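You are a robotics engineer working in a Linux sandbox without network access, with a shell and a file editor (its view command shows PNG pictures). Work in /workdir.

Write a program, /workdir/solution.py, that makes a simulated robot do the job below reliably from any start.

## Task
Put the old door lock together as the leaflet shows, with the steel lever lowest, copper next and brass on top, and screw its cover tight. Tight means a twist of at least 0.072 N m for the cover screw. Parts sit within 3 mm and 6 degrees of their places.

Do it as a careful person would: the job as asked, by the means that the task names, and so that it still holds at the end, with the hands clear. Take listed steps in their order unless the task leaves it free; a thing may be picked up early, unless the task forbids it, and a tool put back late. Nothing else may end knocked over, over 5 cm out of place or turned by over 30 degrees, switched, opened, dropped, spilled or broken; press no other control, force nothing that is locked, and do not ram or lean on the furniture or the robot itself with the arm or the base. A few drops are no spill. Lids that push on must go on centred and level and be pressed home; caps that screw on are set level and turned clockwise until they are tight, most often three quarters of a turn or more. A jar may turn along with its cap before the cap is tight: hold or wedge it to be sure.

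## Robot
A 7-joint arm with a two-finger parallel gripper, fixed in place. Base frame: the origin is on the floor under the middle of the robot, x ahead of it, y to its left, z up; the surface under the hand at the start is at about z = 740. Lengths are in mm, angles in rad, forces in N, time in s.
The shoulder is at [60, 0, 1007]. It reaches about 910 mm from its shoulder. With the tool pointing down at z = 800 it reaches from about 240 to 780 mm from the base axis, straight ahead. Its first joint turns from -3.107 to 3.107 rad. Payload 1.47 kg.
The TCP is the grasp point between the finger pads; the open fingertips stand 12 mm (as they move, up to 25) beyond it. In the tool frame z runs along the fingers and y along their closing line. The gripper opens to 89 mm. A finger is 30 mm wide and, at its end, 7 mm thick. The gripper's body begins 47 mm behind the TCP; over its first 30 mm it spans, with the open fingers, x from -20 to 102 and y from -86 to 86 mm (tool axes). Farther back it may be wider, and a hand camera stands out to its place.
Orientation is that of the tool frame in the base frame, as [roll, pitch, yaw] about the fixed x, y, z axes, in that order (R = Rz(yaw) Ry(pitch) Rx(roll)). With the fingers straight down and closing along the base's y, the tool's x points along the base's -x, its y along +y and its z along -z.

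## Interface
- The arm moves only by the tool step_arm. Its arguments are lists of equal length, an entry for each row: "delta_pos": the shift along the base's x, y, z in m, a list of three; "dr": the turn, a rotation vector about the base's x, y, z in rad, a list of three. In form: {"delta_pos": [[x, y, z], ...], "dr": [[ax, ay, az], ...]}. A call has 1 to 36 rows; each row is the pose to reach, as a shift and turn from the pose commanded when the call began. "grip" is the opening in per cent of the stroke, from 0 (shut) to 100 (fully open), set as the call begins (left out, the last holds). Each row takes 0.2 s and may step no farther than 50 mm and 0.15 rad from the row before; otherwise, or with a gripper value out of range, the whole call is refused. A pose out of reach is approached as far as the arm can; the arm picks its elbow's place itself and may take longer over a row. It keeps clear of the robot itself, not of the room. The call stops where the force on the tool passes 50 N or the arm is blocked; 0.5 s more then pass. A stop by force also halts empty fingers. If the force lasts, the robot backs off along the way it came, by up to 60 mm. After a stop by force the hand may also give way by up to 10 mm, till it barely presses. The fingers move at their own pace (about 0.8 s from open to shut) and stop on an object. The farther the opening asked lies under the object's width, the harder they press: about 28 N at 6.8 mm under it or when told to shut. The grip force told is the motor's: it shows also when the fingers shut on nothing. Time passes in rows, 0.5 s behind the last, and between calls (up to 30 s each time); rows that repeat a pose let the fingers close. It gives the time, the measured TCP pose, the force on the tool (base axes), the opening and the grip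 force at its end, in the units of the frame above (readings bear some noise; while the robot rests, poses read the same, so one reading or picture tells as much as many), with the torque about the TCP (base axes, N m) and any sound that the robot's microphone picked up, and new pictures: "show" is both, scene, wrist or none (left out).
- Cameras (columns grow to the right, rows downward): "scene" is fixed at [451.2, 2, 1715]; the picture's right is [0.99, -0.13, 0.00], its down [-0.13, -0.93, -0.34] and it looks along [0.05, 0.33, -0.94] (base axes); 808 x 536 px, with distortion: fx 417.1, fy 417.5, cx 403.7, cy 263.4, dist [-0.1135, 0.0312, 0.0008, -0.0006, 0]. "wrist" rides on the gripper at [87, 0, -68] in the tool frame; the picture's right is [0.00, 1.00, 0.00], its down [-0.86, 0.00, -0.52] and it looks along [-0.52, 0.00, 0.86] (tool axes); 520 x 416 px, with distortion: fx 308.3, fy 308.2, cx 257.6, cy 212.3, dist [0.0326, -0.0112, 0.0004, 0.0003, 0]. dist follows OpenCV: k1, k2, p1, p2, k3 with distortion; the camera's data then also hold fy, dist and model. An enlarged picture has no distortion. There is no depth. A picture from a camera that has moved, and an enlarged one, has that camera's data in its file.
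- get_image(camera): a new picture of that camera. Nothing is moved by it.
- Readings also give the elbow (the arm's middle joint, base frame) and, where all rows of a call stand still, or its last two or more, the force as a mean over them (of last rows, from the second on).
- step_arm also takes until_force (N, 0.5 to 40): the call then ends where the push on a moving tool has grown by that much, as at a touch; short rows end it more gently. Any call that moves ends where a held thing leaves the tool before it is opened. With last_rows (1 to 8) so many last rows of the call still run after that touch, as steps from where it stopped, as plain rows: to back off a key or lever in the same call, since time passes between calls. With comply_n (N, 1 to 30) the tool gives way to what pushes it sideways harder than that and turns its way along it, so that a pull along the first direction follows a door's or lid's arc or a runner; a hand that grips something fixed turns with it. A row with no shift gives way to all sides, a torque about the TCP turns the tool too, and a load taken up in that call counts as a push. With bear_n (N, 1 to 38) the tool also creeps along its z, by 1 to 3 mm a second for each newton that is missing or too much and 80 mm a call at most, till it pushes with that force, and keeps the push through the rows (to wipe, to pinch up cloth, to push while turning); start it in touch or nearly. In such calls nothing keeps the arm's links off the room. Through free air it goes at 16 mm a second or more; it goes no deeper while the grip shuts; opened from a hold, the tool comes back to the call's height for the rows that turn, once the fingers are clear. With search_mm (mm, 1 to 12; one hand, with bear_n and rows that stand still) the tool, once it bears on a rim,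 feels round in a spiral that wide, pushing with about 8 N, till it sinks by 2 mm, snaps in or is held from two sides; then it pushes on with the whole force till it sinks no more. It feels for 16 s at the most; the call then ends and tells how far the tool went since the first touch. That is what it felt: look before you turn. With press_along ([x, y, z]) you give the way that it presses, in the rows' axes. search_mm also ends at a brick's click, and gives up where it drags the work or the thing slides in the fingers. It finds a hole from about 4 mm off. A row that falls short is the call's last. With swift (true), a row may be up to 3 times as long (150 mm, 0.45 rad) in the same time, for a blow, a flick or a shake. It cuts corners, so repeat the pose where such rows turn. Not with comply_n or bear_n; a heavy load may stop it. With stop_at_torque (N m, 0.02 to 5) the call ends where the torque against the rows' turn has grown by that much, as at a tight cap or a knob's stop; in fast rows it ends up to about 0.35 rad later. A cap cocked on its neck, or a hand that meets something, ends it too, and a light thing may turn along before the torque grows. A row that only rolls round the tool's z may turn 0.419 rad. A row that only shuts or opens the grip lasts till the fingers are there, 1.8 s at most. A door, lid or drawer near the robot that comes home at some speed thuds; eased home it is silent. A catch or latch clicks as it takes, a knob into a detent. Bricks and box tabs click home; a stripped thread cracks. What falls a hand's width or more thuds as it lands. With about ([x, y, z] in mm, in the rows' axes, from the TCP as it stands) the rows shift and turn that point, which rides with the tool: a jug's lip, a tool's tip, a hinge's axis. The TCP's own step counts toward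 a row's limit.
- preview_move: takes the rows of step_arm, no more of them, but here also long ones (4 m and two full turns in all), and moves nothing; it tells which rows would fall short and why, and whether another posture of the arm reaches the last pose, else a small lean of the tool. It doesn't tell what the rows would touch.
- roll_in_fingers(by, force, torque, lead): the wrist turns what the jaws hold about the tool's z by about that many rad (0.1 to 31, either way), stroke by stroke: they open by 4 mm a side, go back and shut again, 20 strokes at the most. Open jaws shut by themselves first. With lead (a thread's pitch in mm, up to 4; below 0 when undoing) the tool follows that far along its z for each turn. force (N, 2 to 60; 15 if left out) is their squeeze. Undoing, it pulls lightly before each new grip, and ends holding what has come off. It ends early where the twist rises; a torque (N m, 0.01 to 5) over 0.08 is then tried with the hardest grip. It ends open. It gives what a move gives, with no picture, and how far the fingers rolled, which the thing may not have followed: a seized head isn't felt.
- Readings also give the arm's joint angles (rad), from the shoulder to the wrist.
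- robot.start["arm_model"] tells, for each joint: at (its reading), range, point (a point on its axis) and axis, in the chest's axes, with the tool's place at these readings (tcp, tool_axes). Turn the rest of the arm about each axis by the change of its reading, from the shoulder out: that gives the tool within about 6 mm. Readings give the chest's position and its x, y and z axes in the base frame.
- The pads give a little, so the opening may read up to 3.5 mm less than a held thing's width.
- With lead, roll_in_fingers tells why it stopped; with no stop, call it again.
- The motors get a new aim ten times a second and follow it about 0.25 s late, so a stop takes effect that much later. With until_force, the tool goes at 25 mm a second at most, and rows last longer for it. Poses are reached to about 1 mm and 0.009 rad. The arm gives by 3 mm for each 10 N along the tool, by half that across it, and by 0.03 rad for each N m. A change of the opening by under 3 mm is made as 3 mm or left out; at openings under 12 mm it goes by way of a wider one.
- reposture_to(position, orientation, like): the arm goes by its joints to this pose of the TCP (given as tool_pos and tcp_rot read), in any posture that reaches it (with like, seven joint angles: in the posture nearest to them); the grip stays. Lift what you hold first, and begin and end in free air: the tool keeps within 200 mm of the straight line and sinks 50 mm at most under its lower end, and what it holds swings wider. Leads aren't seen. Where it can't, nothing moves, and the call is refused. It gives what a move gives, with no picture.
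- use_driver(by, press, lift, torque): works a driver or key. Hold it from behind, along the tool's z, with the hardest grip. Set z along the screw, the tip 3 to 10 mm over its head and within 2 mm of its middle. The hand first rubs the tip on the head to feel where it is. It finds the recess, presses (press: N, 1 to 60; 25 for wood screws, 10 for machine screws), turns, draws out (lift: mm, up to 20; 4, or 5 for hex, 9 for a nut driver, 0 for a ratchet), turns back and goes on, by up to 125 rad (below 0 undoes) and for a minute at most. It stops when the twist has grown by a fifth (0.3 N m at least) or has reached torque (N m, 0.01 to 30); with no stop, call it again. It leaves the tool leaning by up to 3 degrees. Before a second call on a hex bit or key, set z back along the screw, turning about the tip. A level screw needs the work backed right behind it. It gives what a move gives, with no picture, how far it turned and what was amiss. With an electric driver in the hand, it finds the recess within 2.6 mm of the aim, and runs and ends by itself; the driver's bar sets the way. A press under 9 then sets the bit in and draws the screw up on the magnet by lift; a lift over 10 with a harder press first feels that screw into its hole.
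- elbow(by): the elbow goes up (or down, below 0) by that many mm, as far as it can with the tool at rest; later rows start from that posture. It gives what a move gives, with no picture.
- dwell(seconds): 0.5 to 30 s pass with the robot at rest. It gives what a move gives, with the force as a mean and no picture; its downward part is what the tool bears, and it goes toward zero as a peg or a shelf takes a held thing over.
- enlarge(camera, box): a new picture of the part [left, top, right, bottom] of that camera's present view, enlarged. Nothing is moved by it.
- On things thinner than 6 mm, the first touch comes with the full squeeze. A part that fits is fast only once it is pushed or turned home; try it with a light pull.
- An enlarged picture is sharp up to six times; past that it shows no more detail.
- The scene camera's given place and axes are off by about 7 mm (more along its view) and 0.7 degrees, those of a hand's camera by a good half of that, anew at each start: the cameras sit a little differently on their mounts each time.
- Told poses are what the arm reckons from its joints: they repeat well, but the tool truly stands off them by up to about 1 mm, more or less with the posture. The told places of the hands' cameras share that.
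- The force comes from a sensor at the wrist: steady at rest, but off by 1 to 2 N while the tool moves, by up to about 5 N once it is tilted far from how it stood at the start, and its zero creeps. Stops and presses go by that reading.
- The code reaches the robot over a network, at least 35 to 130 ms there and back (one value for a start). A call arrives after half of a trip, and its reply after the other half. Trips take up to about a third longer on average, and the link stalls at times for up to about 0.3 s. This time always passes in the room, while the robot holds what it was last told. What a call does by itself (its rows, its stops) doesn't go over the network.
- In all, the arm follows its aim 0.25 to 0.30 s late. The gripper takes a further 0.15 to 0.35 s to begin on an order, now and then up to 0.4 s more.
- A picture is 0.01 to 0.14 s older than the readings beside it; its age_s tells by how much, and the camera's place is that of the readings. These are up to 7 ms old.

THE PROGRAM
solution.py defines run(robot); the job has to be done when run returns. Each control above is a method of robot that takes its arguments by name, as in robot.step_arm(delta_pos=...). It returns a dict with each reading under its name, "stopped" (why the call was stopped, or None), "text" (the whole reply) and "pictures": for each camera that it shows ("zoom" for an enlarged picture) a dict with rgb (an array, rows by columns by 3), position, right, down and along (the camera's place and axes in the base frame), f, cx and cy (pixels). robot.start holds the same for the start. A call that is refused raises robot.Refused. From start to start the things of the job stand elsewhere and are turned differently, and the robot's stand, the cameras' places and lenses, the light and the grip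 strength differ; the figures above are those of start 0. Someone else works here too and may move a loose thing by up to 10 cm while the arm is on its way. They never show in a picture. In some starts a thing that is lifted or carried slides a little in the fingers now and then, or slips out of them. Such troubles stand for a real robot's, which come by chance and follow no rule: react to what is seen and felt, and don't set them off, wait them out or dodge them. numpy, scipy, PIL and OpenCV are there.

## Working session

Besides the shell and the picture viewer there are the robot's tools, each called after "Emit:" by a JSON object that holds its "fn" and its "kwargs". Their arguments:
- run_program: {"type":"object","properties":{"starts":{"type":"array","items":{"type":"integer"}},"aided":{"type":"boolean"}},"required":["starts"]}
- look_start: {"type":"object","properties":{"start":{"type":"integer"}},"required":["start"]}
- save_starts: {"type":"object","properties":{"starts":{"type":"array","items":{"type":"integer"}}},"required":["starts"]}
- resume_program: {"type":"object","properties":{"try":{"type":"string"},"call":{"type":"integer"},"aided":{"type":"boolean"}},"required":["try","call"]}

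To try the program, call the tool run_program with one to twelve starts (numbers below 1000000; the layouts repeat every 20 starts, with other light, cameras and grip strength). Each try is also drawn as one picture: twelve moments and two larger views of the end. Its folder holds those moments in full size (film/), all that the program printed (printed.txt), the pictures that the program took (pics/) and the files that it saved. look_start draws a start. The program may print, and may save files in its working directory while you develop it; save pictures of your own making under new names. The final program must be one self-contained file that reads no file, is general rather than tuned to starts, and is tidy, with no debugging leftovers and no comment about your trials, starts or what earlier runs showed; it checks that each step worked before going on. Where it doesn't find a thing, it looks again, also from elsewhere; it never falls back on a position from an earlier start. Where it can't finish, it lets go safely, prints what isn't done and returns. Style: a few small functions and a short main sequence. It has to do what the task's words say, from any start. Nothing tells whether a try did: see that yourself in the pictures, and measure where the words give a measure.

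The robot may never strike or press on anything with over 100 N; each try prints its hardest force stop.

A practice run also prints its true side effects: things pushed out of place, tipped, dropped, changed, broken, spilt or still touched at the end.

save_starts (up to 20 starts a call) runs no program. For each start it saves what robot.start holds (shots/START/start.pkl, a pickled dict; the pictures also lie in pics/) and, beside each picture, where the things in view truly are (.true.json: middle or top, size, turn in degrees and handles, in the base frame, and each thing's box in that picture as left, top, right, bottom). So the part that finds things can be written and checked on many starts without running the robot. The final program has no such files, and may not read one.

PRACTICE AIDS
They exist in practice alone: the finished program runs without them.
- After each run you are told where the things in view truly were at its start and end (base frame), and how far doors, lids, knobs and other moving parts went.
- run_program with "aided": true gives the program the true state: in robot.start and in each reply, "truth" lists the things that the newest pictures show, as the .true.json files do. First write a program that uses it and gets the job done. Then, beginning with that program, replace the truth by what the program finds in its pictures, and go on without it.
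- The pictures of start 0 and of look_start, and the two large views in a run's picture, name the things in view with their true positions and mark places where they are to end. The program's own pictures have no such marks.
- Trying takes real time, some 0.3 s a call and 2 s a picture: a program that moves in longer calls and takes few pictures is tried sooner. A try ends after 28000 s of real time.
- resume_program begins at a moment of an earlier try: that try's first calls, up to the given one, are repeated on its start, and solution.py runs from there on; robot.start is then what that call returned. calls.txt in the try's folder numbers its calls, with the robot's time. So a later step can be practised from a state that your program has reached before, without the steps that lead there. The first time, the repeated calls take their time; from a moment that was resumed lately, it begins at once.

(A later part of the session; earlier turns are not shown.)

```bash
cd /workdir; sed -n 120,400p truths.txt | cut -c1-110
```

```text
    knob rose [700.0, 274.0, 744.0] [46.0, 46.0, 9.0] -32.0 [740.0, 749.0] 
    door knob [668.0, 194.0, 781.0] [50.0, 50.0, 74.0] -45.0 [744.0, 818.0] 
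    door key [612.0, 251.0, 777.0] [28.0, 6.0, 67.0] -45.0 [744.0, 811.0] 
    cover screw [566.0, 297.0, 766.0] [9.0, 9.0, 20.0] -45.0 [756.0, 776.0] 
    cross screwdriver [304.0, 317.0, 755.0] [204.0, 34.0, 31.0] 118.0 [740.0, 771.0] [[330.0, 267.0, 755.0]]
== 9 [456.5, -76.5, 1037.3] [-3.142, 0.0, 3.139] [-1.696, -0.822, 1.07, 2.049, 0.698, 1.573, 2.339] [-0.0, -0.
    latch bolt [387.0, 653.0, 747.0] [84.0, 22.0, 14.0] -53.0 [740.0, 755.0] 
    dead bolt [275.0, 628.0, 748.0] [131.0, 26.0, 15.0] -47.0 [740.0, 755.0] 
    spindle hub [671.0, 331.0, 750.0] [22.0, 39.0, 19.0] -60.0 [740.0, 759.0] 
    steel lever [219.0, 481.0, 755.0] [79.0, 26.0, 3.0] -45.0 [754.0, 757.0] 
    copper lever [258.0, 520.0, 755.0] [79.0, 27.0, 3.0] -45.0 [754.0, 757.0] 
    brass lever [187.0, 435.0, 755.0] [79.0, 28.0, 3.0] -48.0 [754.0, 757.0] 
    lock cover [539.0, 135.0, 748.0] [150.0, 116.0, 16.0] -65.0 [740.0, 756.0] 
    knob rose [759.0, 316.0, 744.0] [46.0, 46.0, 9.0] -71.0 [740.0, 749.0] 
    door knob [668.0, 194.0, 781.0] [50.0, 50.0, 74.0] -45.0 [744.0, 818.0] 
    door key [612.0, 251.0, 777.0] [28.0, 6.0, 67.0] -45.0 [744.0, 811.0] 
    cover screw [566.0, 297.0, 766.0] [9.0, 9.0, 20.0] -45.0 [756.0, 776.0] 
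== 10 [400.5, 68.3, 1080.6] [-3.141, 0.0, 3.14] [1.459, -0.81, -0.819, 2.1, -0.559, 1.651, -2.367] [-0.1, 0.0,
    latch bolt [394.0, 559.0, 747.0] [84.0, 22.0, 14.0] -37.0 [740.0, 755.0] 
    dead bolt [269.0, 612.0, 748.0] [131.0, 26.0, 15.0] -50.0 [740.0, 755.0] 
    spindle hub [636.0, 335.0, 750.0] [22.0, 39.0, 19.0] -23.0 [740.0, 759.0] 
    steel lever [219.0, 481.0, 755.0] [79.0, 26.0, 3.0] -45.0 [754.0, 757.0] 
    copper lever [258.0, 520.0, 755.0] [79.0, 27.0, 3.0] -45.0 [754.0, 757.0] 
    brass lever [175.0, 451.0, 755.0] [79.0, 28.0, 3.0] -48.0 [754.0, 757.0] 
    lock cover [548.0, 143.0, 748.0] [150.0, 116.0, 16.0] -60.0 [740.0, 756.0] 
    knob rose [680.0, 291.0, 744.0] [46.0, 46.0, 9.0] -22.0 [740.0, 749.0] 
    door knob [668.0, 194.0, 781.0] [50.0, 50.0, 74.0] -45.0 [744.0, 818.0] 
    door key [612.0, 251.0, 777.0] [28.0, 6.0, 67.0] -45.0 [744.0, 811.0] 
    cover screw [566.0, 297.0, 766.0] [9.0, 9.0, 20.0] -45.0 [756.0, 776.0] 
    cross screwdriver [350.0, 266.0, 755.0] [204.0, 34.0, 31.0] 123.0 [740.0, 771.0] [[381.0, 219.0, 755.0]]
== 11 [383.2, 371.9, 1076.6] [3.142, 0.0, 3.14] [0.85, 0.049, 0.007, 1.67, 0.0, 1.422, -2.285] [0.0, 0.1, 1006
    latch bolt [430.0, 572.0, 747.0] [84.0, 22.0, 14.0] -36.0 [740.0, 755.0] 
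    dead bolt [308.0, 570.0, 748.0] [131.0, 26.0, 15.0] -39.0 [740.0, 755.0] 
    spindle hub [647.0, 306.0, 750.0] [22.0, 39.0, 19.0] -52.0 [740.0, 759.0] 
    steel lever [219.0, 481.0, 755.0] [79.0, 26.0, 3.0] -45.0 [754.0, 757.0] 
    copper lever [258.0, 520.0, 755.0] [79.0, 27.0, 3.0] -45.0 [754.0, 757.0] 
    brass lever [179.0, 441.0, 755.0] [79.0, 28.0, 3.0] -45.0 [754.0, 757.0] 
    lock cover [541.0, 153.0, 748.0] [150.0, 116.0, 16.0] -45.0 [740.0, 756.0] 
    knob rose [742.0, 300.0, 744.0] [46.0, 46.0, 9.0] -43.0 [740.0, 749.0] 
    door knob [668.0, 194.0, 781.0] [50.0, 50.0, 74.0] -45.0 [744.0, 818.0] 
    door key [612.0, 251.0, 777.0] [28.0, 6.0, 67.0] -45.0 [744.0, 811.0] 
    cover screw [566.0, 297.0, 766.0] [9.0, 9.0, 20.0] -45.0 [756.0, 776.0] 
    cross screwdriver [272.0, 285.0, 755.0] [204.0, 34.0, 31.0] 134.0 [740.0, 771.0] [[312.0, 245.0, 755.0]]
    leaflet [620.0, 598.0, 873.0] [420.0, 193.0, 265.0] -49.0 [740.0, 1005.0] 
== 12 [386.7, -65.0, 1100.9] [-3.14, 0.002, -3.14] [-1.534, -0.897, 0.784, 2.065, 0.597, 1.761, 2.292] [0.1, -
    latch bolt [419.0, 564.0, 747.0] [84.0, 22.0, 14.0] -67.0 [740.0, 755.0] 
    dead bolt [289.0, 588.0, 748.0] [131.0, 26.0, 15.0] -49.0 [740.0, 755.0] 
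    spindle hub [679.0, 397.0, 750.0] [22.0, 39.0, 19.0] -53.0 [740.0, 759.0] 
    steel lever [220.0, 499.0, 753.0] [79.0, 26.0, 3.0] -46.0 [746.0, 760.0] 
    copper lever [258.0, 520.0, 755.0] [79.0, 27.0, 3.0] -45.0 [754.0, 757.0] 
    brass lever [179.0, 441.0, 755.0] [79.0, 28.0, 3.0] -45.0 [754.0, 757.0] 
    lock cover [495.0, 156.0, 748.0] [150.0, 116.0, 16.0] -45.0 [740.0, 756.0] 
    knob rose [753.0, 304.0, 744.0] [46.0, 46.0, 9.0] -52.0 [740.0, 749.0] 
    door knob [668.0, 194.0, 781.0] [50.0, 50.0, 74.0] -45.0 [744.0, 818.0] 
    door key [612.0, 251.0, 777.0] [28.0, 6.0, 67.0] -45.0 [744.0, 811.0] 
    cover screw [566.0, 297.0, 766.0] [9.0, 9.0, 20.0] -45.0 [756.0, 776.0] 
== 13 [231.9, 353.8, 1061.2] [-3.14, 0.0, 3.142] [1.082, -0.29, 0.033, 2.068, 0.009, 1.365, -2.03] [-0.1, -0.0
    latch bolt [416.0, 553.0, 747.0] [84.0, 22.0, 14.0] -44.0 [740.0, 755.0] 
    dead bolt [325.0, 542.0, 748.0] [131.0, 26.0, 15.0] -55.0 [740.0, 755.0] 
    spindle hub [590.0, 383.0, 750.0] [22.0, 39.0, 19.0] -60.0 [740.0, 759.0] 
    steel lever [214.0, 489.0, 755.0] [79.0, 26.0, 3.0] -45.0 [754.0, 757.0] 
    copper lever [268.0, 516.0, 755.0] [79.0, 27.0, 3.0] -44.0 [754.0, 757.0] 
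    brass lever [179.0, 441.0, 755.0] [79.0, 28.0, 3.0] -45.0 [754.0, 757.0] 
    lock cover [496.0, 147.0, 748.0] [150.0, 116.0, 16.0] -59.0 [740.0, 756.0] 
    knob rose [751.0, 295.0, 744.0] [46.0, 46.0, 9.0] -46.0 [740.0, 749.0] 
    door knob [668.0, 194.0, 781.0] [50.0, 50.0, 74.0] -45.0 [744.0, 818.0] 
    door key [612.0, 251.0, 777.0] [28.0, 6.0, 67.0] -45.0 [744.0, 811.0] 
    cover screw [566.0, 297.0, 766.0] [9.0, 9.0, 20.0] -45.0 [756.0, 776.0] 
    cross screwdriver [312.0, 318.0, 755.0] [204.0, 34.0, 31.0] 134.0 [740.0, 771.0] [[352.0, 278.0, 755.0]]
== 14 [416.5, 201.8, 1056.8] [3.141, 0.0, -3.142] [1.138, -0.281, -0.541, 2.028, -0.147, 1.358, -2.496] [-0.0,
    latch bolt [306.0, 663.0, 747.0] [84.0, 22.0, 14.0] -50.0 [740.0, 755.0] 
    dead bolt [281.0, 620.0, 748.0] [131.0, 26.0, 15.0] -49.0 [740.0, 755.0] 
    spindle hub [662.0, 358.0, 750.0] [22.0, 39.0, 19.0] -81.0 [740.0, 759.0] 
    steel lever [219.0, 481.0, 755.0] [79.0, 26.0, 3.0] -45.0 [754.0, 757.0] 
    copper lever [258.0, 520.0, 755.0] [79.0, 27.0, 3.0] -45.0 [754.0, 757.0] 
    brass lever [179.0, 441.0, 755.0] [79.0, 28.0, 3.0] -45.0 [754.0, 757.0] 
    lock cover [515.0, 131.0, 748.0] [150.0, 116.0, 16.0] -60.0 [740.0, 756.0] 
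    knob rose [717.0, 280.0, 744.0] [46.0, 46.0, 9.0] -17.0 [740.0, 749.0] 
    door knob [668.0, 194.0, 781.0] [50.0, 50.0, 74.0] -45.0 [744.0, 818.0] 
    door key [612.0, 251.0, 777.0] [28.0, 6.0, 67.0] -45.0 [744.0, 811.0] 
    cover screw [566.0, 297.0, 766.0] [9.0, 9.0, 20.0] -45.0 [756.0, 776.0] 
    cross screwdriver [312.0, 317.0, 755.0] [204.0, 34.0, 31.0] 125.0 [740.0, 771.0] [[345.0, 270.0, 755.0]]
== 15 [151.1, 374.4, 1069.9] [-3.14, -0.002, 3.138] [1.34, -0.316, -0.007, 2.066, 0.0, 1.393, -1.806] [-0.0, 0
    latch bolt [366.0, 596.0, 747.0] [84.0, 22.0, 14.0] -40.0 [740.0, 755.0] 
    dead bolt [311.0, 583.0, 748.0] [131.0, 26.0, 15.0] -48.0 [740.0, 755.0] 
    spindle hub [684.0, 359.0, 750.0] [22.0, 39.0, 19.0] -49.0 [740.0, 759.0] 
    steel lever [219.0, 481.0, 755.0] [79.0, 26.0, 3.0] -45.0 [754.0, 757.0] 
    copper lever [258.0, 520.0, 755.0] [79.0, 27.0, 3.0] -45.0 [754.0, 757.0] 
    brass lever [179.0, 441.0, 755.0] [79.0, 28.0, 3.0] -45.0 [754.0, 757.0] 
    lock cover [497.0, 147.0, 748.0] [150.0, 116.0, 16.0] -40.0 [740.0, 756.0] 
    knob rose [716.0, 266.0, 744.0] [46.0, 46.0, 9.0] -46.0 [740.0, 749.0] 
    door knob [668.0, 194.0, 781.0] [50.0, 50.0, 74.0] -45.0 [744.0, 818.0] 
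    door key [612.0, 251.0, 777.0] [28.0, 6.0, 67.0] -45.0 [744.0, 811.0] 
    cover screw [566.0, 297.0, 766.0] [9.0, 9.0, 20.0] -45.0 [756.0, 776.0] 
    cross screwdriver [306.0, 302.0, 755.0] [204.0, 34.0, 31.0] 118.0 [740.0, 771.0] [[332.0, 252.0, 755.0]]
    acorn finial [64.0, 665.0, 778.0] [26.0, 26.0, 36.0] -45.0 [760.0, 796.0] 
    end post [113.0, 714.0, 820.0] [28.0, 28.0, 147.0] -45.0 [747.0, 894.0] 
== 16 [399.7, 349.4, 1028.8] [3.141, 0.0, -3.141] [0.799, 0.03, 0.002, 1.829, 0.0, 1.283, -2.342] [-0.0, -0.1,
    latch bolt [330.0, 615.0, 747.0] [84.0, 22.0, 14.0] -18.0 [740.0, 755.0] 
    dead bolt [400.0, 656.0, 748.0] [131.0, 26.0, 15.0] -44.0 [740.0, 755.0] 
    spindle hub [608.0, 344.0, 750.0] [22.0, 39.0, 19.0] -46.0 [740.0, 759.0] 
    steel lever [219.0, 481.0, 755.0] [79.0, 26.0, 3.0] -45.0 [754.0, 757.0] 
    copper lever [258.0, 520.0, 755.0] [79.0, 27.0, 3.0] -45.0 [754.0, 757.0] 
    brass lever [179.0, 441.0, 755.0] [79.0, 28.0, 3.0] -45.0 [754.0, 757.0] 
    lock cover [504.0, 155.0, 748.0] [150.0, 116.0, 16.0] -28.0 [740.0, 756.0] 
    knob rose [696.0, 288.0, 744.0] [46.0, 46.0, 9.0] -44.0 [740.0, 749.0] 
    door knob [668.0, 194.0, 781.0] [50.0, 50.0, 74.0] -45.0 [744.0, 818.0] 
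    door key [612.0, 251.0, 777.0] [28.0, 6.0, 67.0] -45.0 [744.0, 811.0] 
    cover screw [566.0, 297.0, 766.0] [9.0, 9.0, 20.0] -45.0 [756.0, 776.0] 
    cross screwdriver [331.0, 296.0, 755.0] [204.0, 34.0, 31.0] 143.0 [740.0, 771.0] [[377.0, 262.0, 755.0]]
    leaflet [685.0, 572.0, 873.0] [420.0, 193.0, 265.0] -47.0 [740.0, 1005.0] 
== 17 [389.3, -42.6, 1096.2] [3.142, 0.0, 3.14] [-1.445, -0.89, 0.782, 2.082, 0.59, 1.745, 2.37] [-0.1, 0.0, 1
    latch bolt [402.0, 679.0, 747.0] [84.0, 22.0, 14.0] -68.0 [740.0, 755.0] 
    dead bolt [290.0, 592.0, 748.0] [131.0, 26.0, 15.0] -30.0 [740.0, 755.0] 
    spindle hub [660.0, 352.0, 750.0] [22.0, 39.0, 19.0] -26.0 [740.0, 759.0] 
    steel lever [238.0, 483.0, 753.0] [79.0, 26.0, 3.0] -43.0 [746.0, 760.0] 
    copper lever [260.0, 536.0, 755.0] [79.0, 27.0, 3.0] -45.0 [754.0, 757.0] 
    brass lever [177.0, 455.0, 753.0] [79.0, 28.0, 3.0] -44.0 [746.0, 760.0] 
    lock cover [520.0, 174.0, 748.0] [150.0, 116.0, 16.0] -54.0 [740.0, 756.0] 
    knob rose [711.0, 274.0, 744.0] [46.0, 46.0, 9.0] -35.0 [740.0, 749.0] 
    door knob [668.0, 194.0, 781.0] [50.0, 50.0, 74.0] -45.0 [744.0, 818.0] 
    door key [612.0, 251.0, 777.0] [28.0, 6.0, 67.0] -45.0 [744.0, 811.0] 
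    cover screw [566.0, 297.0, 766.0] [9.0, 9.0, 20.0] -45.0 [756.0, 776.0] 
== 18 [250.4, 431.0, 998.0] [-3.141, 0.0, -3.14] [1.122, -0.014, 0.031, 1.967, 0.0, 1.189, -1.988] [0.1, 0.2, 
    latch bolt [406.0, 601.0, 747.0] [84.0, 22.0, 14.0] -16.0 [740.0, 755.0] 
    dead bolt [322.0, 563.0, 748.0] [131.0, 26.0, 15.0] -38.0 [740.0, 755.0] 
    spindle hub [559.0, 425.0, 750.0] [22.0, 39.0, 19.0] -64.0 [740.0, 759.0] 
    steel lever [235.0, 482.0, 755.0] [79.0, 26.0, 3.0] -43.0 [754.0, 757.0] 
    copper lever [258.0, 520.0, 755.0] [79.0, 27.0, 3.0] -45.0 [754.0, 757.0] 
    brass lever [179.0, 441.0, 755.0] [79.0, 28.0, 3.0] -45.0 [754.0, 757.0] 
    lock cover [534.0, 154.0, 748.0] [150.0, 116.0, 16.0] -39.0 [740.0, 756.0] 
    knob rose [733.0, 260.0, 744.0] [46.0, 46.0, 9.0] -32.0 [740.0, 749.0] 
    door knob [668.0, 194.0, 781.0] [50.0, 50.0, 74.0] -45.0 [744.0, 818.0] 
    door key [612.0, 251.0, 777.0] [28.0, 6.0, 67.0] -45.0 [744.0, 811.0] 
    cover screw [566.0, 297.0, 766.0] [9.0, 9.0, 20.0] -45.0 [756.0, 776.0] 
    cross screwdriver [297.0, 296.0, 755.0] [204.0, 34.0, 31.0] 144.0 [740.0, 771.0] [[343.0, 263.0, 755.0]]
    end post [159.0, 760.0, 820.0] [28.0, 28.0, 147.0] -45.0 [747.0, 894.0] 
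    leaflet [610.0, 642.0, 873.0] [420.0, 193.0, 265.0] -51.0 [740.0, 1005.0] 
== 19 [137.2, 414.3, 1099.6] [-3.14, 0.0, -3.14] [1.381, -0.187, 0.005, 1.861, 0.0, 1.47, -1.756] [-0.0, -0.1,
    latch bolt [326.0, 672.0, 747.0] [84.0, 22.0, 14.0] -15.0 [740.0, 755.0] 
    dead bolt [285.0, 596.0, 748.0] [131.0, 26.0, 15.0] -46.0 [740.0, 755.0] 
    spindle hub [596.0, 439.0, 750.0] [22.0, 39.0, 19.0] -71.0 [740.0, 759.0] 
    steel lever [219.0, 481.0, 755.0] [79.0, 26.0, 3.0] -45.0 [754.0, 757.0] 
    copper lever [258.0, 520.0, 755.0] [79.0, 27.0, 3.0] -45.0 [754.0, 757.0] 
    brass lever [179.0, 441.0, 755.0] [79.0, 28.0, 3.0] -45.0 [754.0, 757.0] 
    lock cover [503.0, 155.0, 748.0] [150.0, 116.0, 16.0] -46.0 [740.0, 756.0] 
    knob rose [672.0, 320.0, 744.0] [46.0, 46.0, 9.0] -73.0 [740.0, 749.0] 
    door knob [668.0, 194.0, 781.0] [50.0, 50.0, 74.0] -45.0 [744.0, 818.0] 
    door key [612.0, 251.0, 777.0] [28.0, 6.0, 67.0] -45.0 [744.0, 811.0] 
    cover screw [566.0, 297.0, 766.0] [9.0, 9.0, 20.0] -45.0 [756.0, 776.0] 
    acorn finial [64.0, 665.0, 778.0] [26.0, 26.0, 36.0] -45.0 [760.0, 796.0] 
    cross screwdriver [323.0, 323.0, 755.0] [204.0, 34.0, 31.0] 130.0 [740.0, 771.0] [[359.0, 280.0, 755.0]]
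    end post [113.0, 714.0, 820.0] [28.0, 28.0, 147.0] -45.0 [747.0, 894.0] 
```

View /workdir/pics/m_scene_4.png

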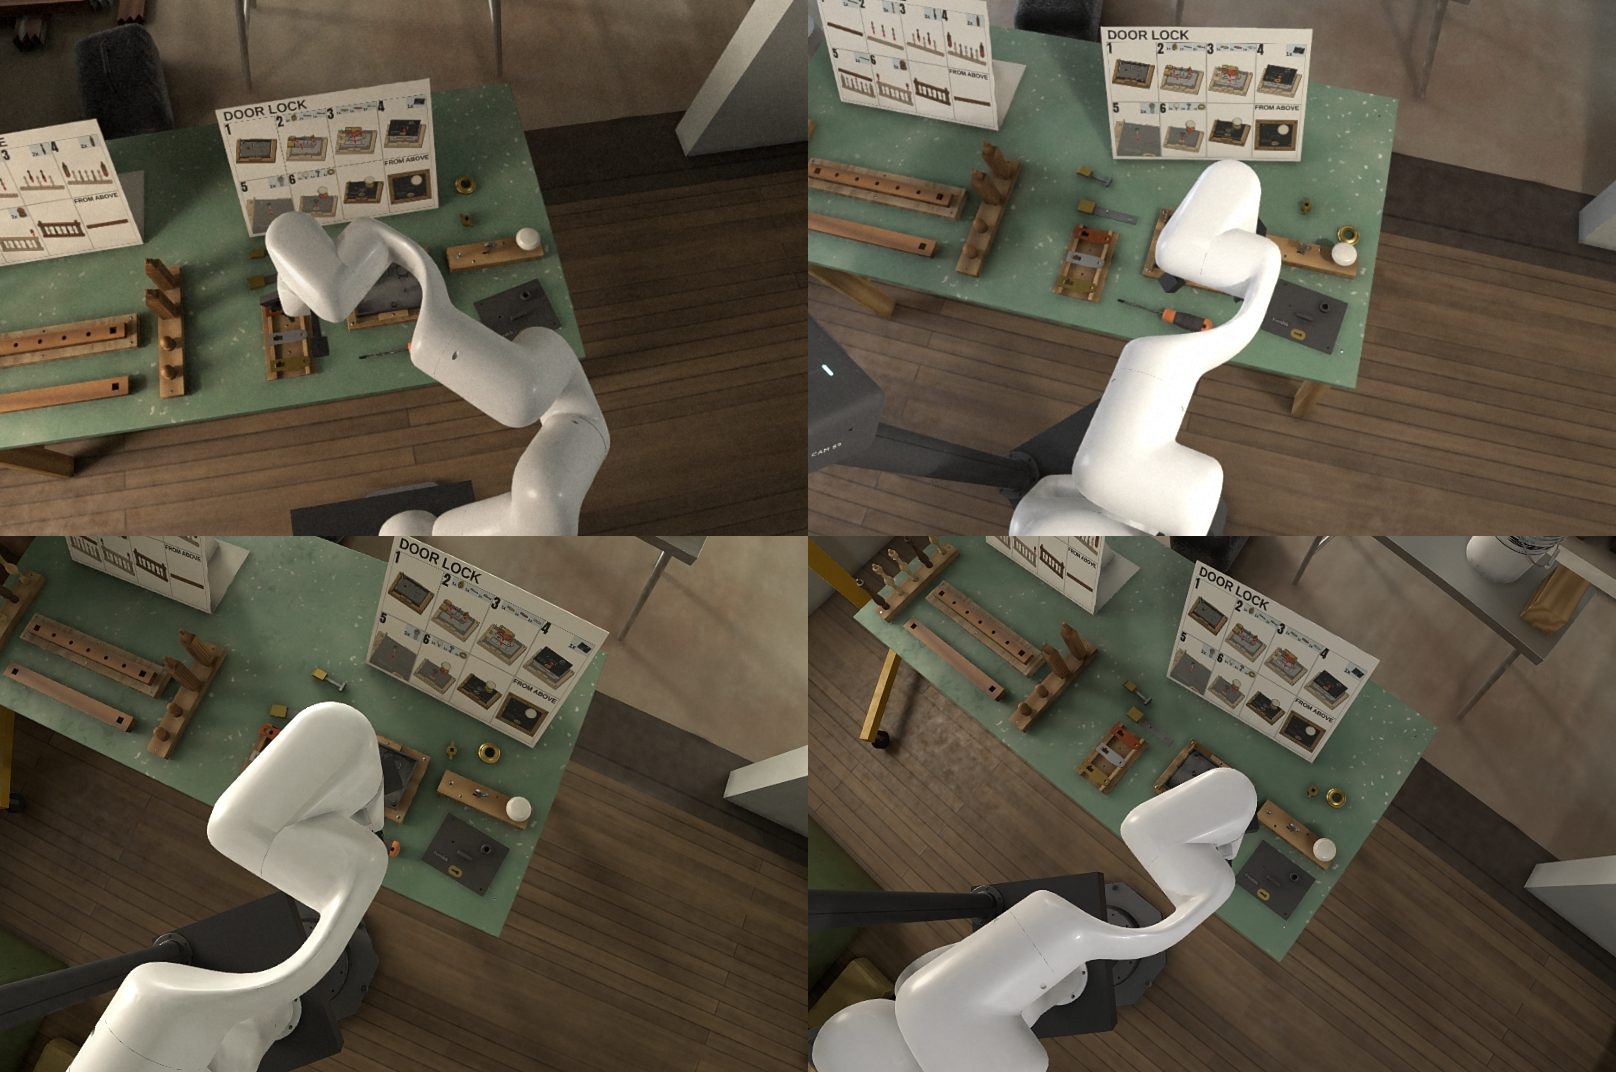

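View /workdir/pics/m_wrist_0.png

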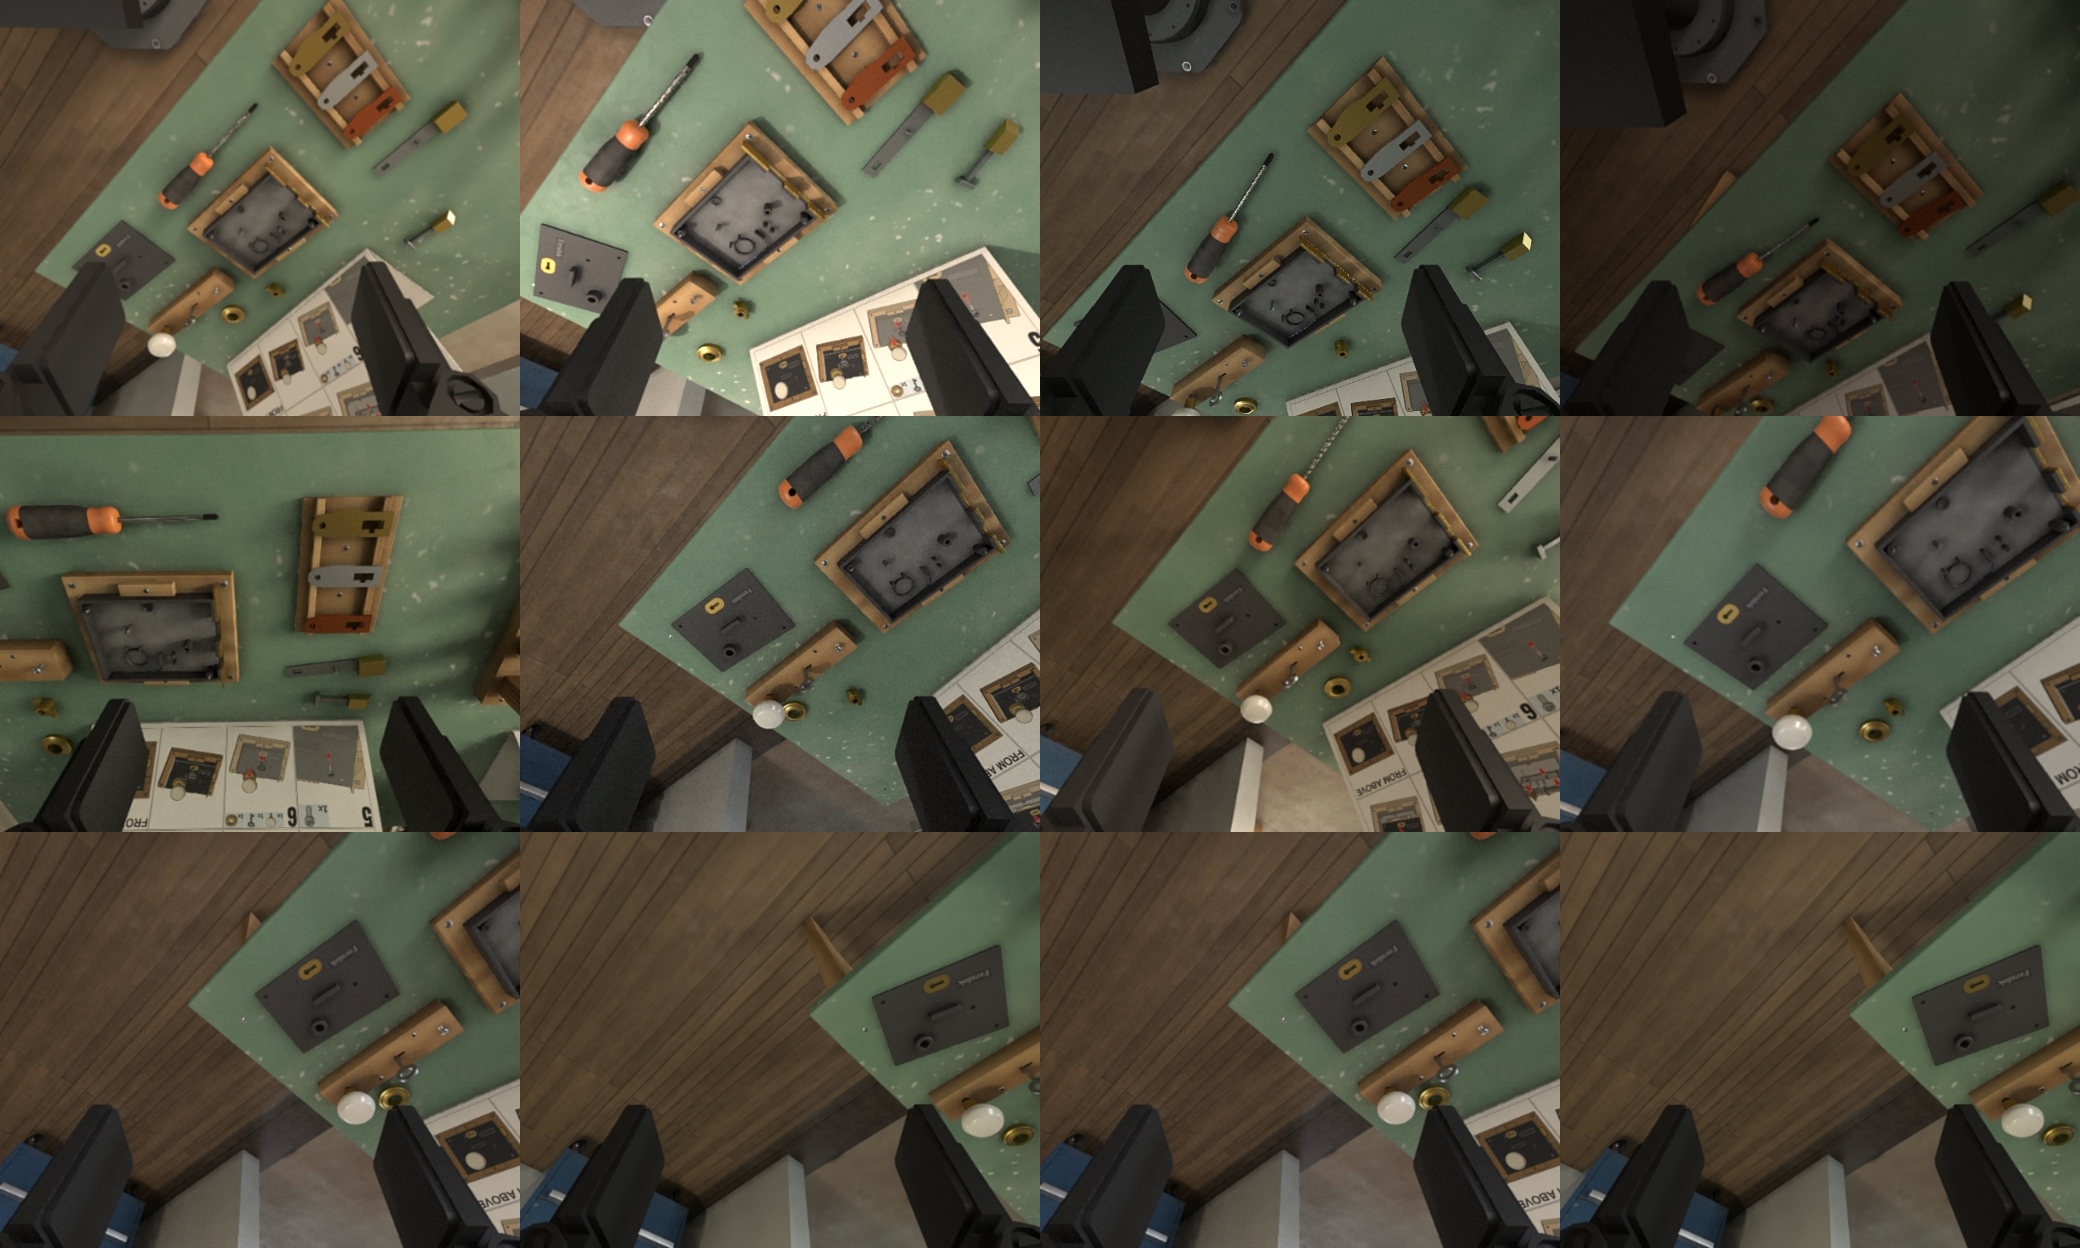

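```bash
mkdir -p /workdir/dev && cd /workdir && cat > dev/base.py <<'EOF'
import numpy as np, cv2, pickle
from scipy.spatial.transform import Rotation as Rot

class Arm:
    def __init__(s, robot):
        s.r = robot; s.last = robot.start; s.sync()
    def sync(s):
        s.p = np.array(s.last['tool_pos'], float); s.R = Rot.from_euler('xyz', s.last['tcp_rot']).as_matrix()
    def go(s, p=None, R=None, step=40., ang=0.13, **kw):
        p = s.p if p is None else np.array(p, float); R = s.R if R is None else R
        d = p - s.p; w = Rot.from_matrix(R @ s.R.T).as_rotvec()
        n = int(max(1, np.ceil(np.linalg.norm(d) / step), np.ceil(np.linalg.norm(w) / ang)))
        k = 0
        while k < n:
            m = min(36, n - k)
            f = [(i + 1) / n for i in range(m)]
            s.last = s.r.step_arm(delta_pos=[(d * a / 1000).tolist() for a in f], dr=[(w * a).tolist() for a in f], **kw)
            k += m
            if s.last['stopped']:
                print('stopped', s.last['stopped']); s.sync(); return s.last
        s.p, s.R = p, R
        return s.last

def down(yaw, tilt=0.):
    """tool down; yaw 0 = tool x along base -x; tilt>0 makes the camera look more straight down"""
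    R0 = np.diag([-1., 1, -1])
    return Rot.from_euler('z', yaw, degrees=True).as_matrix() @ R0 @ Rot.from_euler('y', tilt, degrees=True).as_matrix()

CAM_P = np.array([87., 0, -68]); CAM_A = np.array([-0.518, 0, 0.855])
def view_pose(target, dist, R):
    return np.array(target, float) - R @ (CAM_A * dist + CAM_P)
EOF
cat dev/base.py > solution.py; cat >> solution.py <<'EOF'

def run(robot):
    a = Arm(robot)
    out = []
    def shot(name, boxes=()):
        r = robot.get_image(camera='wrist'); out.append((name, r)); 
        for b in boxes:
            r = robot.enlarge(camera='wrist', box=list(b)); out.append((name + 'z', r))
    r = robot.enlarge(camera='scene', box=[390, 60, 610, 270]); out.append(('leaf', r))
    print(r['text']); print({k: v for k, v in r['pictures']['zoom'].items() if k != 'rgb'}, r['pictures']['zoom']['rgb'].shape)
    R = down(45, -25)
    a.go([400, 400, 1100], R)
    a.go(view_pose([600, 610, 900], 480, R), R)
    print(a.last['text'])
    shot('leaflet', [(60 + 100 * i, 100 + 100 * j, 190 + 100 * i, 204 + 100 * j) for i in range(4) for j in range(2)])
    pickle.dump(out, open('out.pkl', 'wb'))
EOF
```

```text
(no output)
```

Emit:
{"fn": "run_program", "kwargs": {"starts": [0], "aided": true}}

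```text
start 0: the program ran to its end; ended at 4 s after 12 calls; force stops 0; side effects: none; picture: runs/002_start0/film.png
truly, at the start (base frame, mm): latch bolt middle [450.0, 659.0, 747.0], turned -43.0 degrees; dead bolt middle [300.0, 596.0, 748.0], turned -42.0 degrees; spindle hub middle [585.0, 406.0, 750.0], turned -23.0 degrees; steel lever middle [219.0, 481.0, 755.0], turned -45.0 degrees; copper lever middle [258.0, 520.0, 755.0], turned -45.0 degrees; brass lever middle [179.0, 441.0, 755.0], turned -45.0 degrees; lock cover middle [526.0, 131.0, 748.0], turned -48.0 degrees; knob rose middle [656.0, 323.0, 744.0], turned -17.0 degrees; door knob middle [668.0, 194.0, 781.0], turned -45.0 degrees; door key middle [612.0, 251.0, 777.0], turned -45.0 degrees; cover screw middle [566.0, 297.0, 766.0], turned -45.0 degrees; cross screwdriver middle [319.0, 300.0, 755.0], turned 136.0 degrees
truly, at the end (base frame, mm): latch bolt middle [450.0, 659.0, 747.0], turned -43.0 degrees; dead bolt middle [300.0, 596.0, 748.0], turned -42.0 degrees; spindle hub middle [585.0, 406.0, 750.0], turned -23.0 degrees; steel lever middle [219.0, 481.0, 755.0], turned -45.0 degrees; copper lever middle [258.0, 520.0, 755.0], turned -45.0 degrees; brass lever middle [179.0, 441.0, 755.0], turned -45.0 degrees; lock cover middle [526.0, 131.0, 748.0], turned -48.0 degrees; knob rose middle [656.0, 323.0, 744.0], turned -17.0 degrees; door knob middle [668.0, 194.0, 781.0], turned -45.0 degrees; door key middle [612.0, 251.0, 777.0], turned -45.0 degrees; cross screwdriver middle [319.0, 300.0, 755.0], turned 136.0 degrees
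2.43 times; it has an f, cx and cy of its own
{'position': array([ 451.2,    2. , 1715. ]), 'right': array([ 0.9909, -0.1346,  0.    ]), 'down': array([-0.1268, -0.9335, -0.3353]), 'along': array([ 0.0451,  0.3322, -0.9421]), 'f': 1013.7, 'cx': 155.9, 'cy': 522.3, 'age_s': 0.047} (539, 808, 3)
time: 3.2
tool_pos: [393.5, 404.1, 1142.0]
tcp_rot: [-3.138, 0.436, -2.36]
force: [0.1, -0.1, -0.7]
moment: [0.06, 0.0, 0.02]
width: 88.8
grasp_force: 0.0
joint angles: [1.073, -0.175, -0.155, 1.881, -0.103, 1.002, -2.972]
elbow: [67.1, -3.7, 1305.2]
joints allow a turn about the tool's z of: [6.109, 0.0]
chest position: [-0.1, 0.1, 1006.8]
chest axes: [[1.0, 0.0, 0.0], [0.0, 1.0, -0.0001], [0.0, 0.0001, 1.0]]
```

```bash
cd /workdir; ls -R runs/002_start0; cat runs/002_start0/calls.txt; cat runs/002_start0/printed.txt | head -3
```

```text
runs/002_start0:
calls.txt
film
film.png
out.pkl
pics
printed.txt
solution.py

runs/002_start0/film:
00_0s.png
01_0s.png
02_0s.png
03_0s.png
04_0s.png
05_0s.png
06_4s.png
07_4s.png
08_4s.png
09_4s.png
10_4s.png
11_4s.png

runs/002_start0/pics:
000_scene.json
000_scene.png
000_wrist.json
000_wrist.png
001_zoom.json
001_zoom.png
004_wrist.json
004_wrist.png
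005_zoom.json
005_zoom.png
006_zoom.json
006_zoom.png
007_zoom.json
007_zoom.png
008_zoom.json
008_zoom.png
009_zoom.json
009_zoom.png
010_zoom.json
010_zoom.png
011_zoom.json
011_zoom.png
012_zoom.json
012_zoom.png
1 0.1 s enlarge
2 2.1 s step_arm
3 3.2 s step_arm
4 3.2 s get_image
5 3.3 s enlarge
6 3.4 s enlarge
7 3.5 s enlarge
8 3.6 s enlarge
9 3.7 s enlarge
10 3.8 s enlarge
11 3.9 s enlarge
12 4.2 s enlarge
2.43 times; it has an f, cx and cy of its own
{'position': array([ 451.2,    2. , 1715. ]), 'right': array([ 0.9909, -0.1346,  0.    ]), 'down': array([-0.1268, -0.9335, -0.3353]), 'along': array([ 0.0451,  0.3322, -0.9421]), 'f': 1013.7, 'cx': 155.9, 'cy': 522.3, 'age_s': 0.047} (539, 808, 3)
time: 3.2
```

View /workdir/runs/002_start0/pics/004_wrist.png

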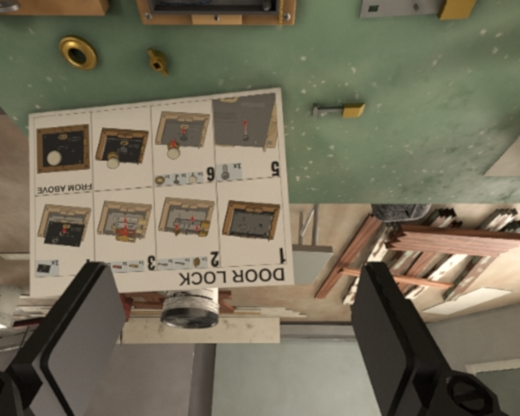

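View /workdir/runs/002_start0/pics/001_zoom.png

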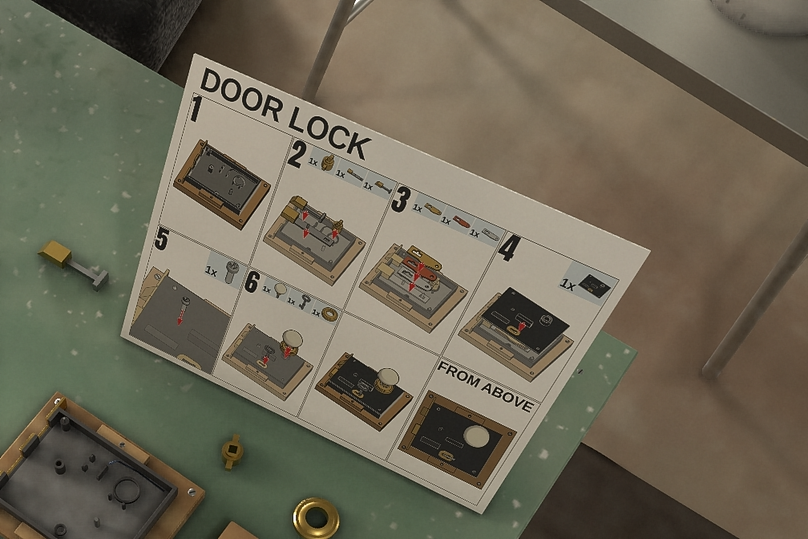

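View /workdir/runs/002_start0/film.png

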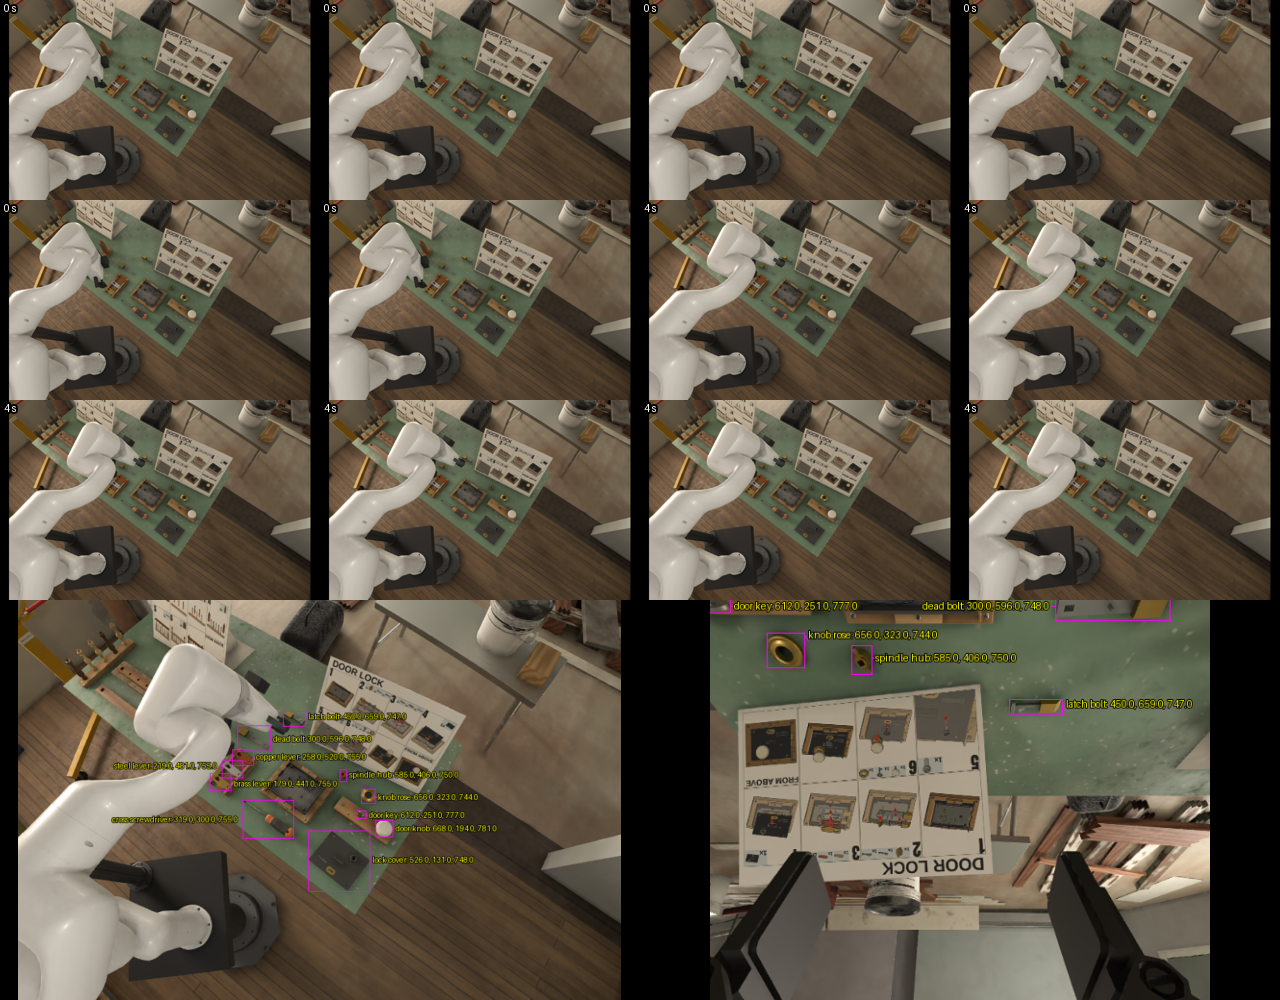

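```bash
cd /workdir && cat dev/base.py > solution.py; cat >> solution.py <<'EOF'

def run(robot):
    a = Arm(robot)
    out = []
    def zoom(name, cx, cy, w=130):
        h = w * 0.8
        r = robot.enlarge(camera='wrist', box=[int(cx - w / 2), int(cy - h / 2), int(cx + w / 2), int(cy + h / 2)]); out.append((name, r))
        return r
    def zoom_at(name, P, w):
        c = a.last['pictures']['wrist'] if 'wrist' in a.last.get('pictures', {}) else None
        d = np.array(P) - c['position']
        z = d @ c['along']
        return zoom(name, c['cx'] + c['f'] * (d @ c['right']) / z, c['cy'] + c['f'] * (d @ c['down']) / z, w)
    R = down(40, -25)
    a.go([400, 400, 1100], R)
    a.go(view_pose([660, 540, 860], 400, R), R, show='wrist'); out.append(('leaf', a.last))
    for j in range(2):
        for i in range(4):
            zoom(f'leaf{i}{j}', 145 + 76 * i, 160 + 92 * j, 120)
    T = {t['name']: t for t in robot.start['truth']}
    print(robot.start['truth'])
    R = down(-45, 31)
    a.go([400, 400, 1100], R)
    for name, P, dist, w in [('case', [440, 410, 750], 300, 240), ('levers', [219, 481, 755], 260, 240), ('dead', [300, 596, 748], 260, 200), ('latch', [450, 659, 747], 260, 130),
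                       ('hub', [585, 406, 750], 260, 90), ('rose', [656, 323, 744], 260, 90), ('rack', [612, 251, 777], 300, 240), ('cover', [526, 131, 748], 260, 280), ('driver', [319, 300, 755], 260, 260)]:
        a.go(view_pose(P, dist, R), R, show='wrist'); out.append((name + '_w', a.last))
        print(name, a.last['joint angles'], a.last['tool_pos'])
        zoom_at(name, P, w)
    pickle.dump(out, open('out.pkl', 'wb'))
EOF
```

```text
(no output)
```

Emit:
{"fn": "run_program", "kwargs": {"starts": [0], "aided": true}}

```text
start 0: the program ran to its end; ended at 26 s after 29 calls; force stops 0; side effects: none; picture: runs/003_start0/film.png
truly, at the start (base frame, mm): latch bolt middle [450.0, 659.0, 747.0], turned -43.0 degrees; dead bolt middle [300.0, 596.0, 748.0], turned -42.0 degrees; spindle hub middle [585.0, 406.0, 750.0], turned -23.0 degrees; steel lever middle [219.0, 481.0, 755.0], turned -45.0 degrees; copper lever middle [258.0, 520.0, 755.0], turned -45.0 degrees; brass lever middle [179.0, 441.0, 755.0], turned -45.0 degrees; lock cover middle [526.0, 131.0, 748.0], turned -48.0 degrees; knob rose middle [656.0, 323.0, 744.0], turned -17.0 degrees; door knob middle [668.0, 194.0, 781.0], turned -45.0 degrees; door key middle [612.0, 251.0, 777.0], turned -45.0 degrees; cover screw middle [566.0, 297.0, 766.0], turned -45.0 degrees; cross screwdriver middle [319.0, 300.0, 755.0], turned 136.0 degrees
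truly, at the end (base frame, mm): latch bolt middle [450.0, 659.0, 747.0], turned -43.0 degrees; dead bolt middle [300.0, 596.0, 748.0], turned -42.0 degrees; spindle hub middle [585.0, 406.0, 750.0], turned -23.0 degrees; steel lever middle [219.0, 481.0, 755.0], turned -45.0 degrees; copper lever middle [258.0, 520.0, 755.0], turned -45.0 degrees; brass lever middle [179.0, 441.0, 755.0], turned -45.0 degrees; lock cover middle [526.0, 131.0, 748.0], turned -48.0 degrees; knob rose middle [656.0, 323.0, 744.0], turned -17.0 degrees; door knob middle [668.0, 194.0, 781.0], turned -45.0 degrees; door key middle [612.0, 251.0, 777.0], turned -45.0 degrees; cross screwdriver middle [319.0, 300.0, 755.0], turned 136.0 degrees
[{'name': 'latch bolt', 'centre': [450.0, 659.0, 747.0], 'size': [84.0, 22.0, 14.0], 'yaw': -43.0, 'tilt': 0, 'foot_top_z': [740.0, 755.0]}, {'name': 'dead bolt', 'centre': [300.0, 596.0, 748.0], 'size': [131.0, 26.0, 15.0], 'yaw': -42.0, 'tilt': 0, 'foot_top_z': [740.0, 755.0]}, {'name': 'spindle hub', 'centre': [585.0, 406.0, 750.0], 'size': [22.0, 39.0, 19.0], 'yaw': -23.0, 'tilt': 0, 'foot_top_z': [740.0, 759.0]}, {'name': 'steel lever', 'centre': [219.0, 481.0, 755.0], 'size': [79.0, 26.0, 3.0], 'yaw': -45.0, 'tilt': 0, 'foot_top_z': [754.0, 757.0]}, {'name': 'copper lever', 'centre': [258.0, 520.0, 755.0], 'size': [79.0, 27.0, 3.0], 'yaw': -45.0, 'tilt': 0, 'foot_top_z': [754.0, 757.0]}, {'name': 'brass lever', 'centre': [179.0, 441.0, 755.0], 'size': [79.0, 28.0, 3.0], 'yaw': -45.0, 'tilt': 0, 'foot_top_z': [754.0, 757.0]}, {'name': 'lock cover', 'centre': [526.0, 131.0, 748.0], 'size': [150.0, 116.0, 16.0], 'yaw': -48.0, 'tilt': 0, 'foot_top_z': [740.0, 756.0]}, {'name': 'knob rose', 'centre': [656.0, 323.0, 744.0], 'size': [46.0, 46.0, 9.0],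 'yaw': -17.0, 'tilt': 0, 'foot_top_z': [740.0, 749.0]}, {'name': 'door knob', 'centre': [668.0, 194.0, 781.0], 'size': [50.0, 50.0, 74.0], 'yaw': -45.0, 'tilt': 0, 'foot_top_z': [744.0, 818.0]}, {'name': 'door key', 'centre': [612.0, 251.0, 777.0], 'size': [28.0, 6.0, 67.0], 'yaw': -45.0, 'tilt': 0, 'foot_top_z': [744.0, 811.0]}, {'name': 'cover screw', 'centre': [566.0, 297.0, 766.0], 'size': [9.0, 9.0, 20.0], 'yaw': -45.0, 'tilt': 0, 'foot_top_z': [756.0, 776.0]}, {'name': 'cross screwdriver', 'centre': [319.0, 300.0, 755.0], 'size': [204.0, 34.0, 31.0], 'yaw': 136.0, 'tilt': 0, 'foot_top_z': [740.0, 771.0], 'handles': [[360.0, 261.0, 755.0]]}]
case [0.806, 0.417, -0.311, 1.618, 0.656, 1.349, -2.073] [467.2, 383.4, 947.0]
levers [1.079, 0.079, -0.086, 2.189, 0.707, 0.888, -1.829] [245.8, 454.5, 912.4]
dead [1.075, 0.534, -0.129, 1.578, 0.696, 1.052, -1.759] [326.5, 569.9, 905.0]
latch [0.862, 1.215, -0.093, 0.419, 0.623, 1.497, -1.573] [449.6, 621.0, 904.0]
hub [0.555, 0.834, -0.223, 1.049, 0.654, 1.525, -2.093] [584.0, 368.9, 907.5]
rose [0.298, 1.197, -0.14, 0.408, 0.595, 1.808, -2.07] [653.9, 285.1, 900.3]
rack [0.293, 0.698, -0.183, 1.066, 0.539, 1.716, -2.241] [610.5, 213.5, 974.6]
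cover [0.229, 0.372, -0.248, 1.759, 0.454, 1.447, -2.538] [525.4, 92.9, 904.7]
driver [0.506, -0.166, 0.007, 2.428, 0.576, 1.112, -2.171] [318.1, 262.3, 912.1]
```

```bash
cd /workdir && python3 -c "
import pickle,cv2,numpy as np
o=pickle.load(open('runs/003_start0/out.pkl','rb'))
I={n:list(r['pictures'].values())[0]['rgb'][:,:,::-1] for n,r in o}
print({n:i.shape for n,i in I.items()})
f=lambda n:cv2.resize(I[n],(520,416))
cv2.imwrite('pics/leaf.png',np.vstack([np.hstack([f(f'leaf{i}{j}') for i in range(4)]) for j in range(2)])[::-1,::-1])
N=['case','levers','dead','latch','hub','rose','rack','cover','driver']
cv2.imwrite('pics/parts.png',np.vstack([np.hstack([f(n) for n in N[k:k+3]]) for k in (0,3,6)]))
"
```

```text
{'leaf': (416, 520, 3), 'leaf00': (417, 520, 3), 'leaf10': (417, 520, 3), 'leaf20': (417, 520, 3), 'leaf30': (417, 520, 3), 'leaf01': (417, 520, 3), 'leaf11': (417, 520, 3), 'leaf21': (417, 520, 3), 'leaf31': (417, 520, 3), 'case_w': (416, 520, 3), 'case': (417, 520, 3), 'levers_w': (416, 520, 3), 'levers': (417, 520, 3), 'dead_w': (416, 520, 3), 'dead': (417, 520, 3), 'latch_w': (416, 520, 3), 'latch': (417, 520, 3), 'hub_w': (416, 520, 3), 'hub': (417, 520, 3), 'rose_w': (416, 520, 3), 'rose': (417, 520, 3), 'rack_w': (416, 520, 3), 'rack': (417, 520, 3), 'cover_w': (416, 520, 3), 'cover': (417, 520, 3), 'driver_w': (416, 520, 3), 'driver': (417, 520, 3)}
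```

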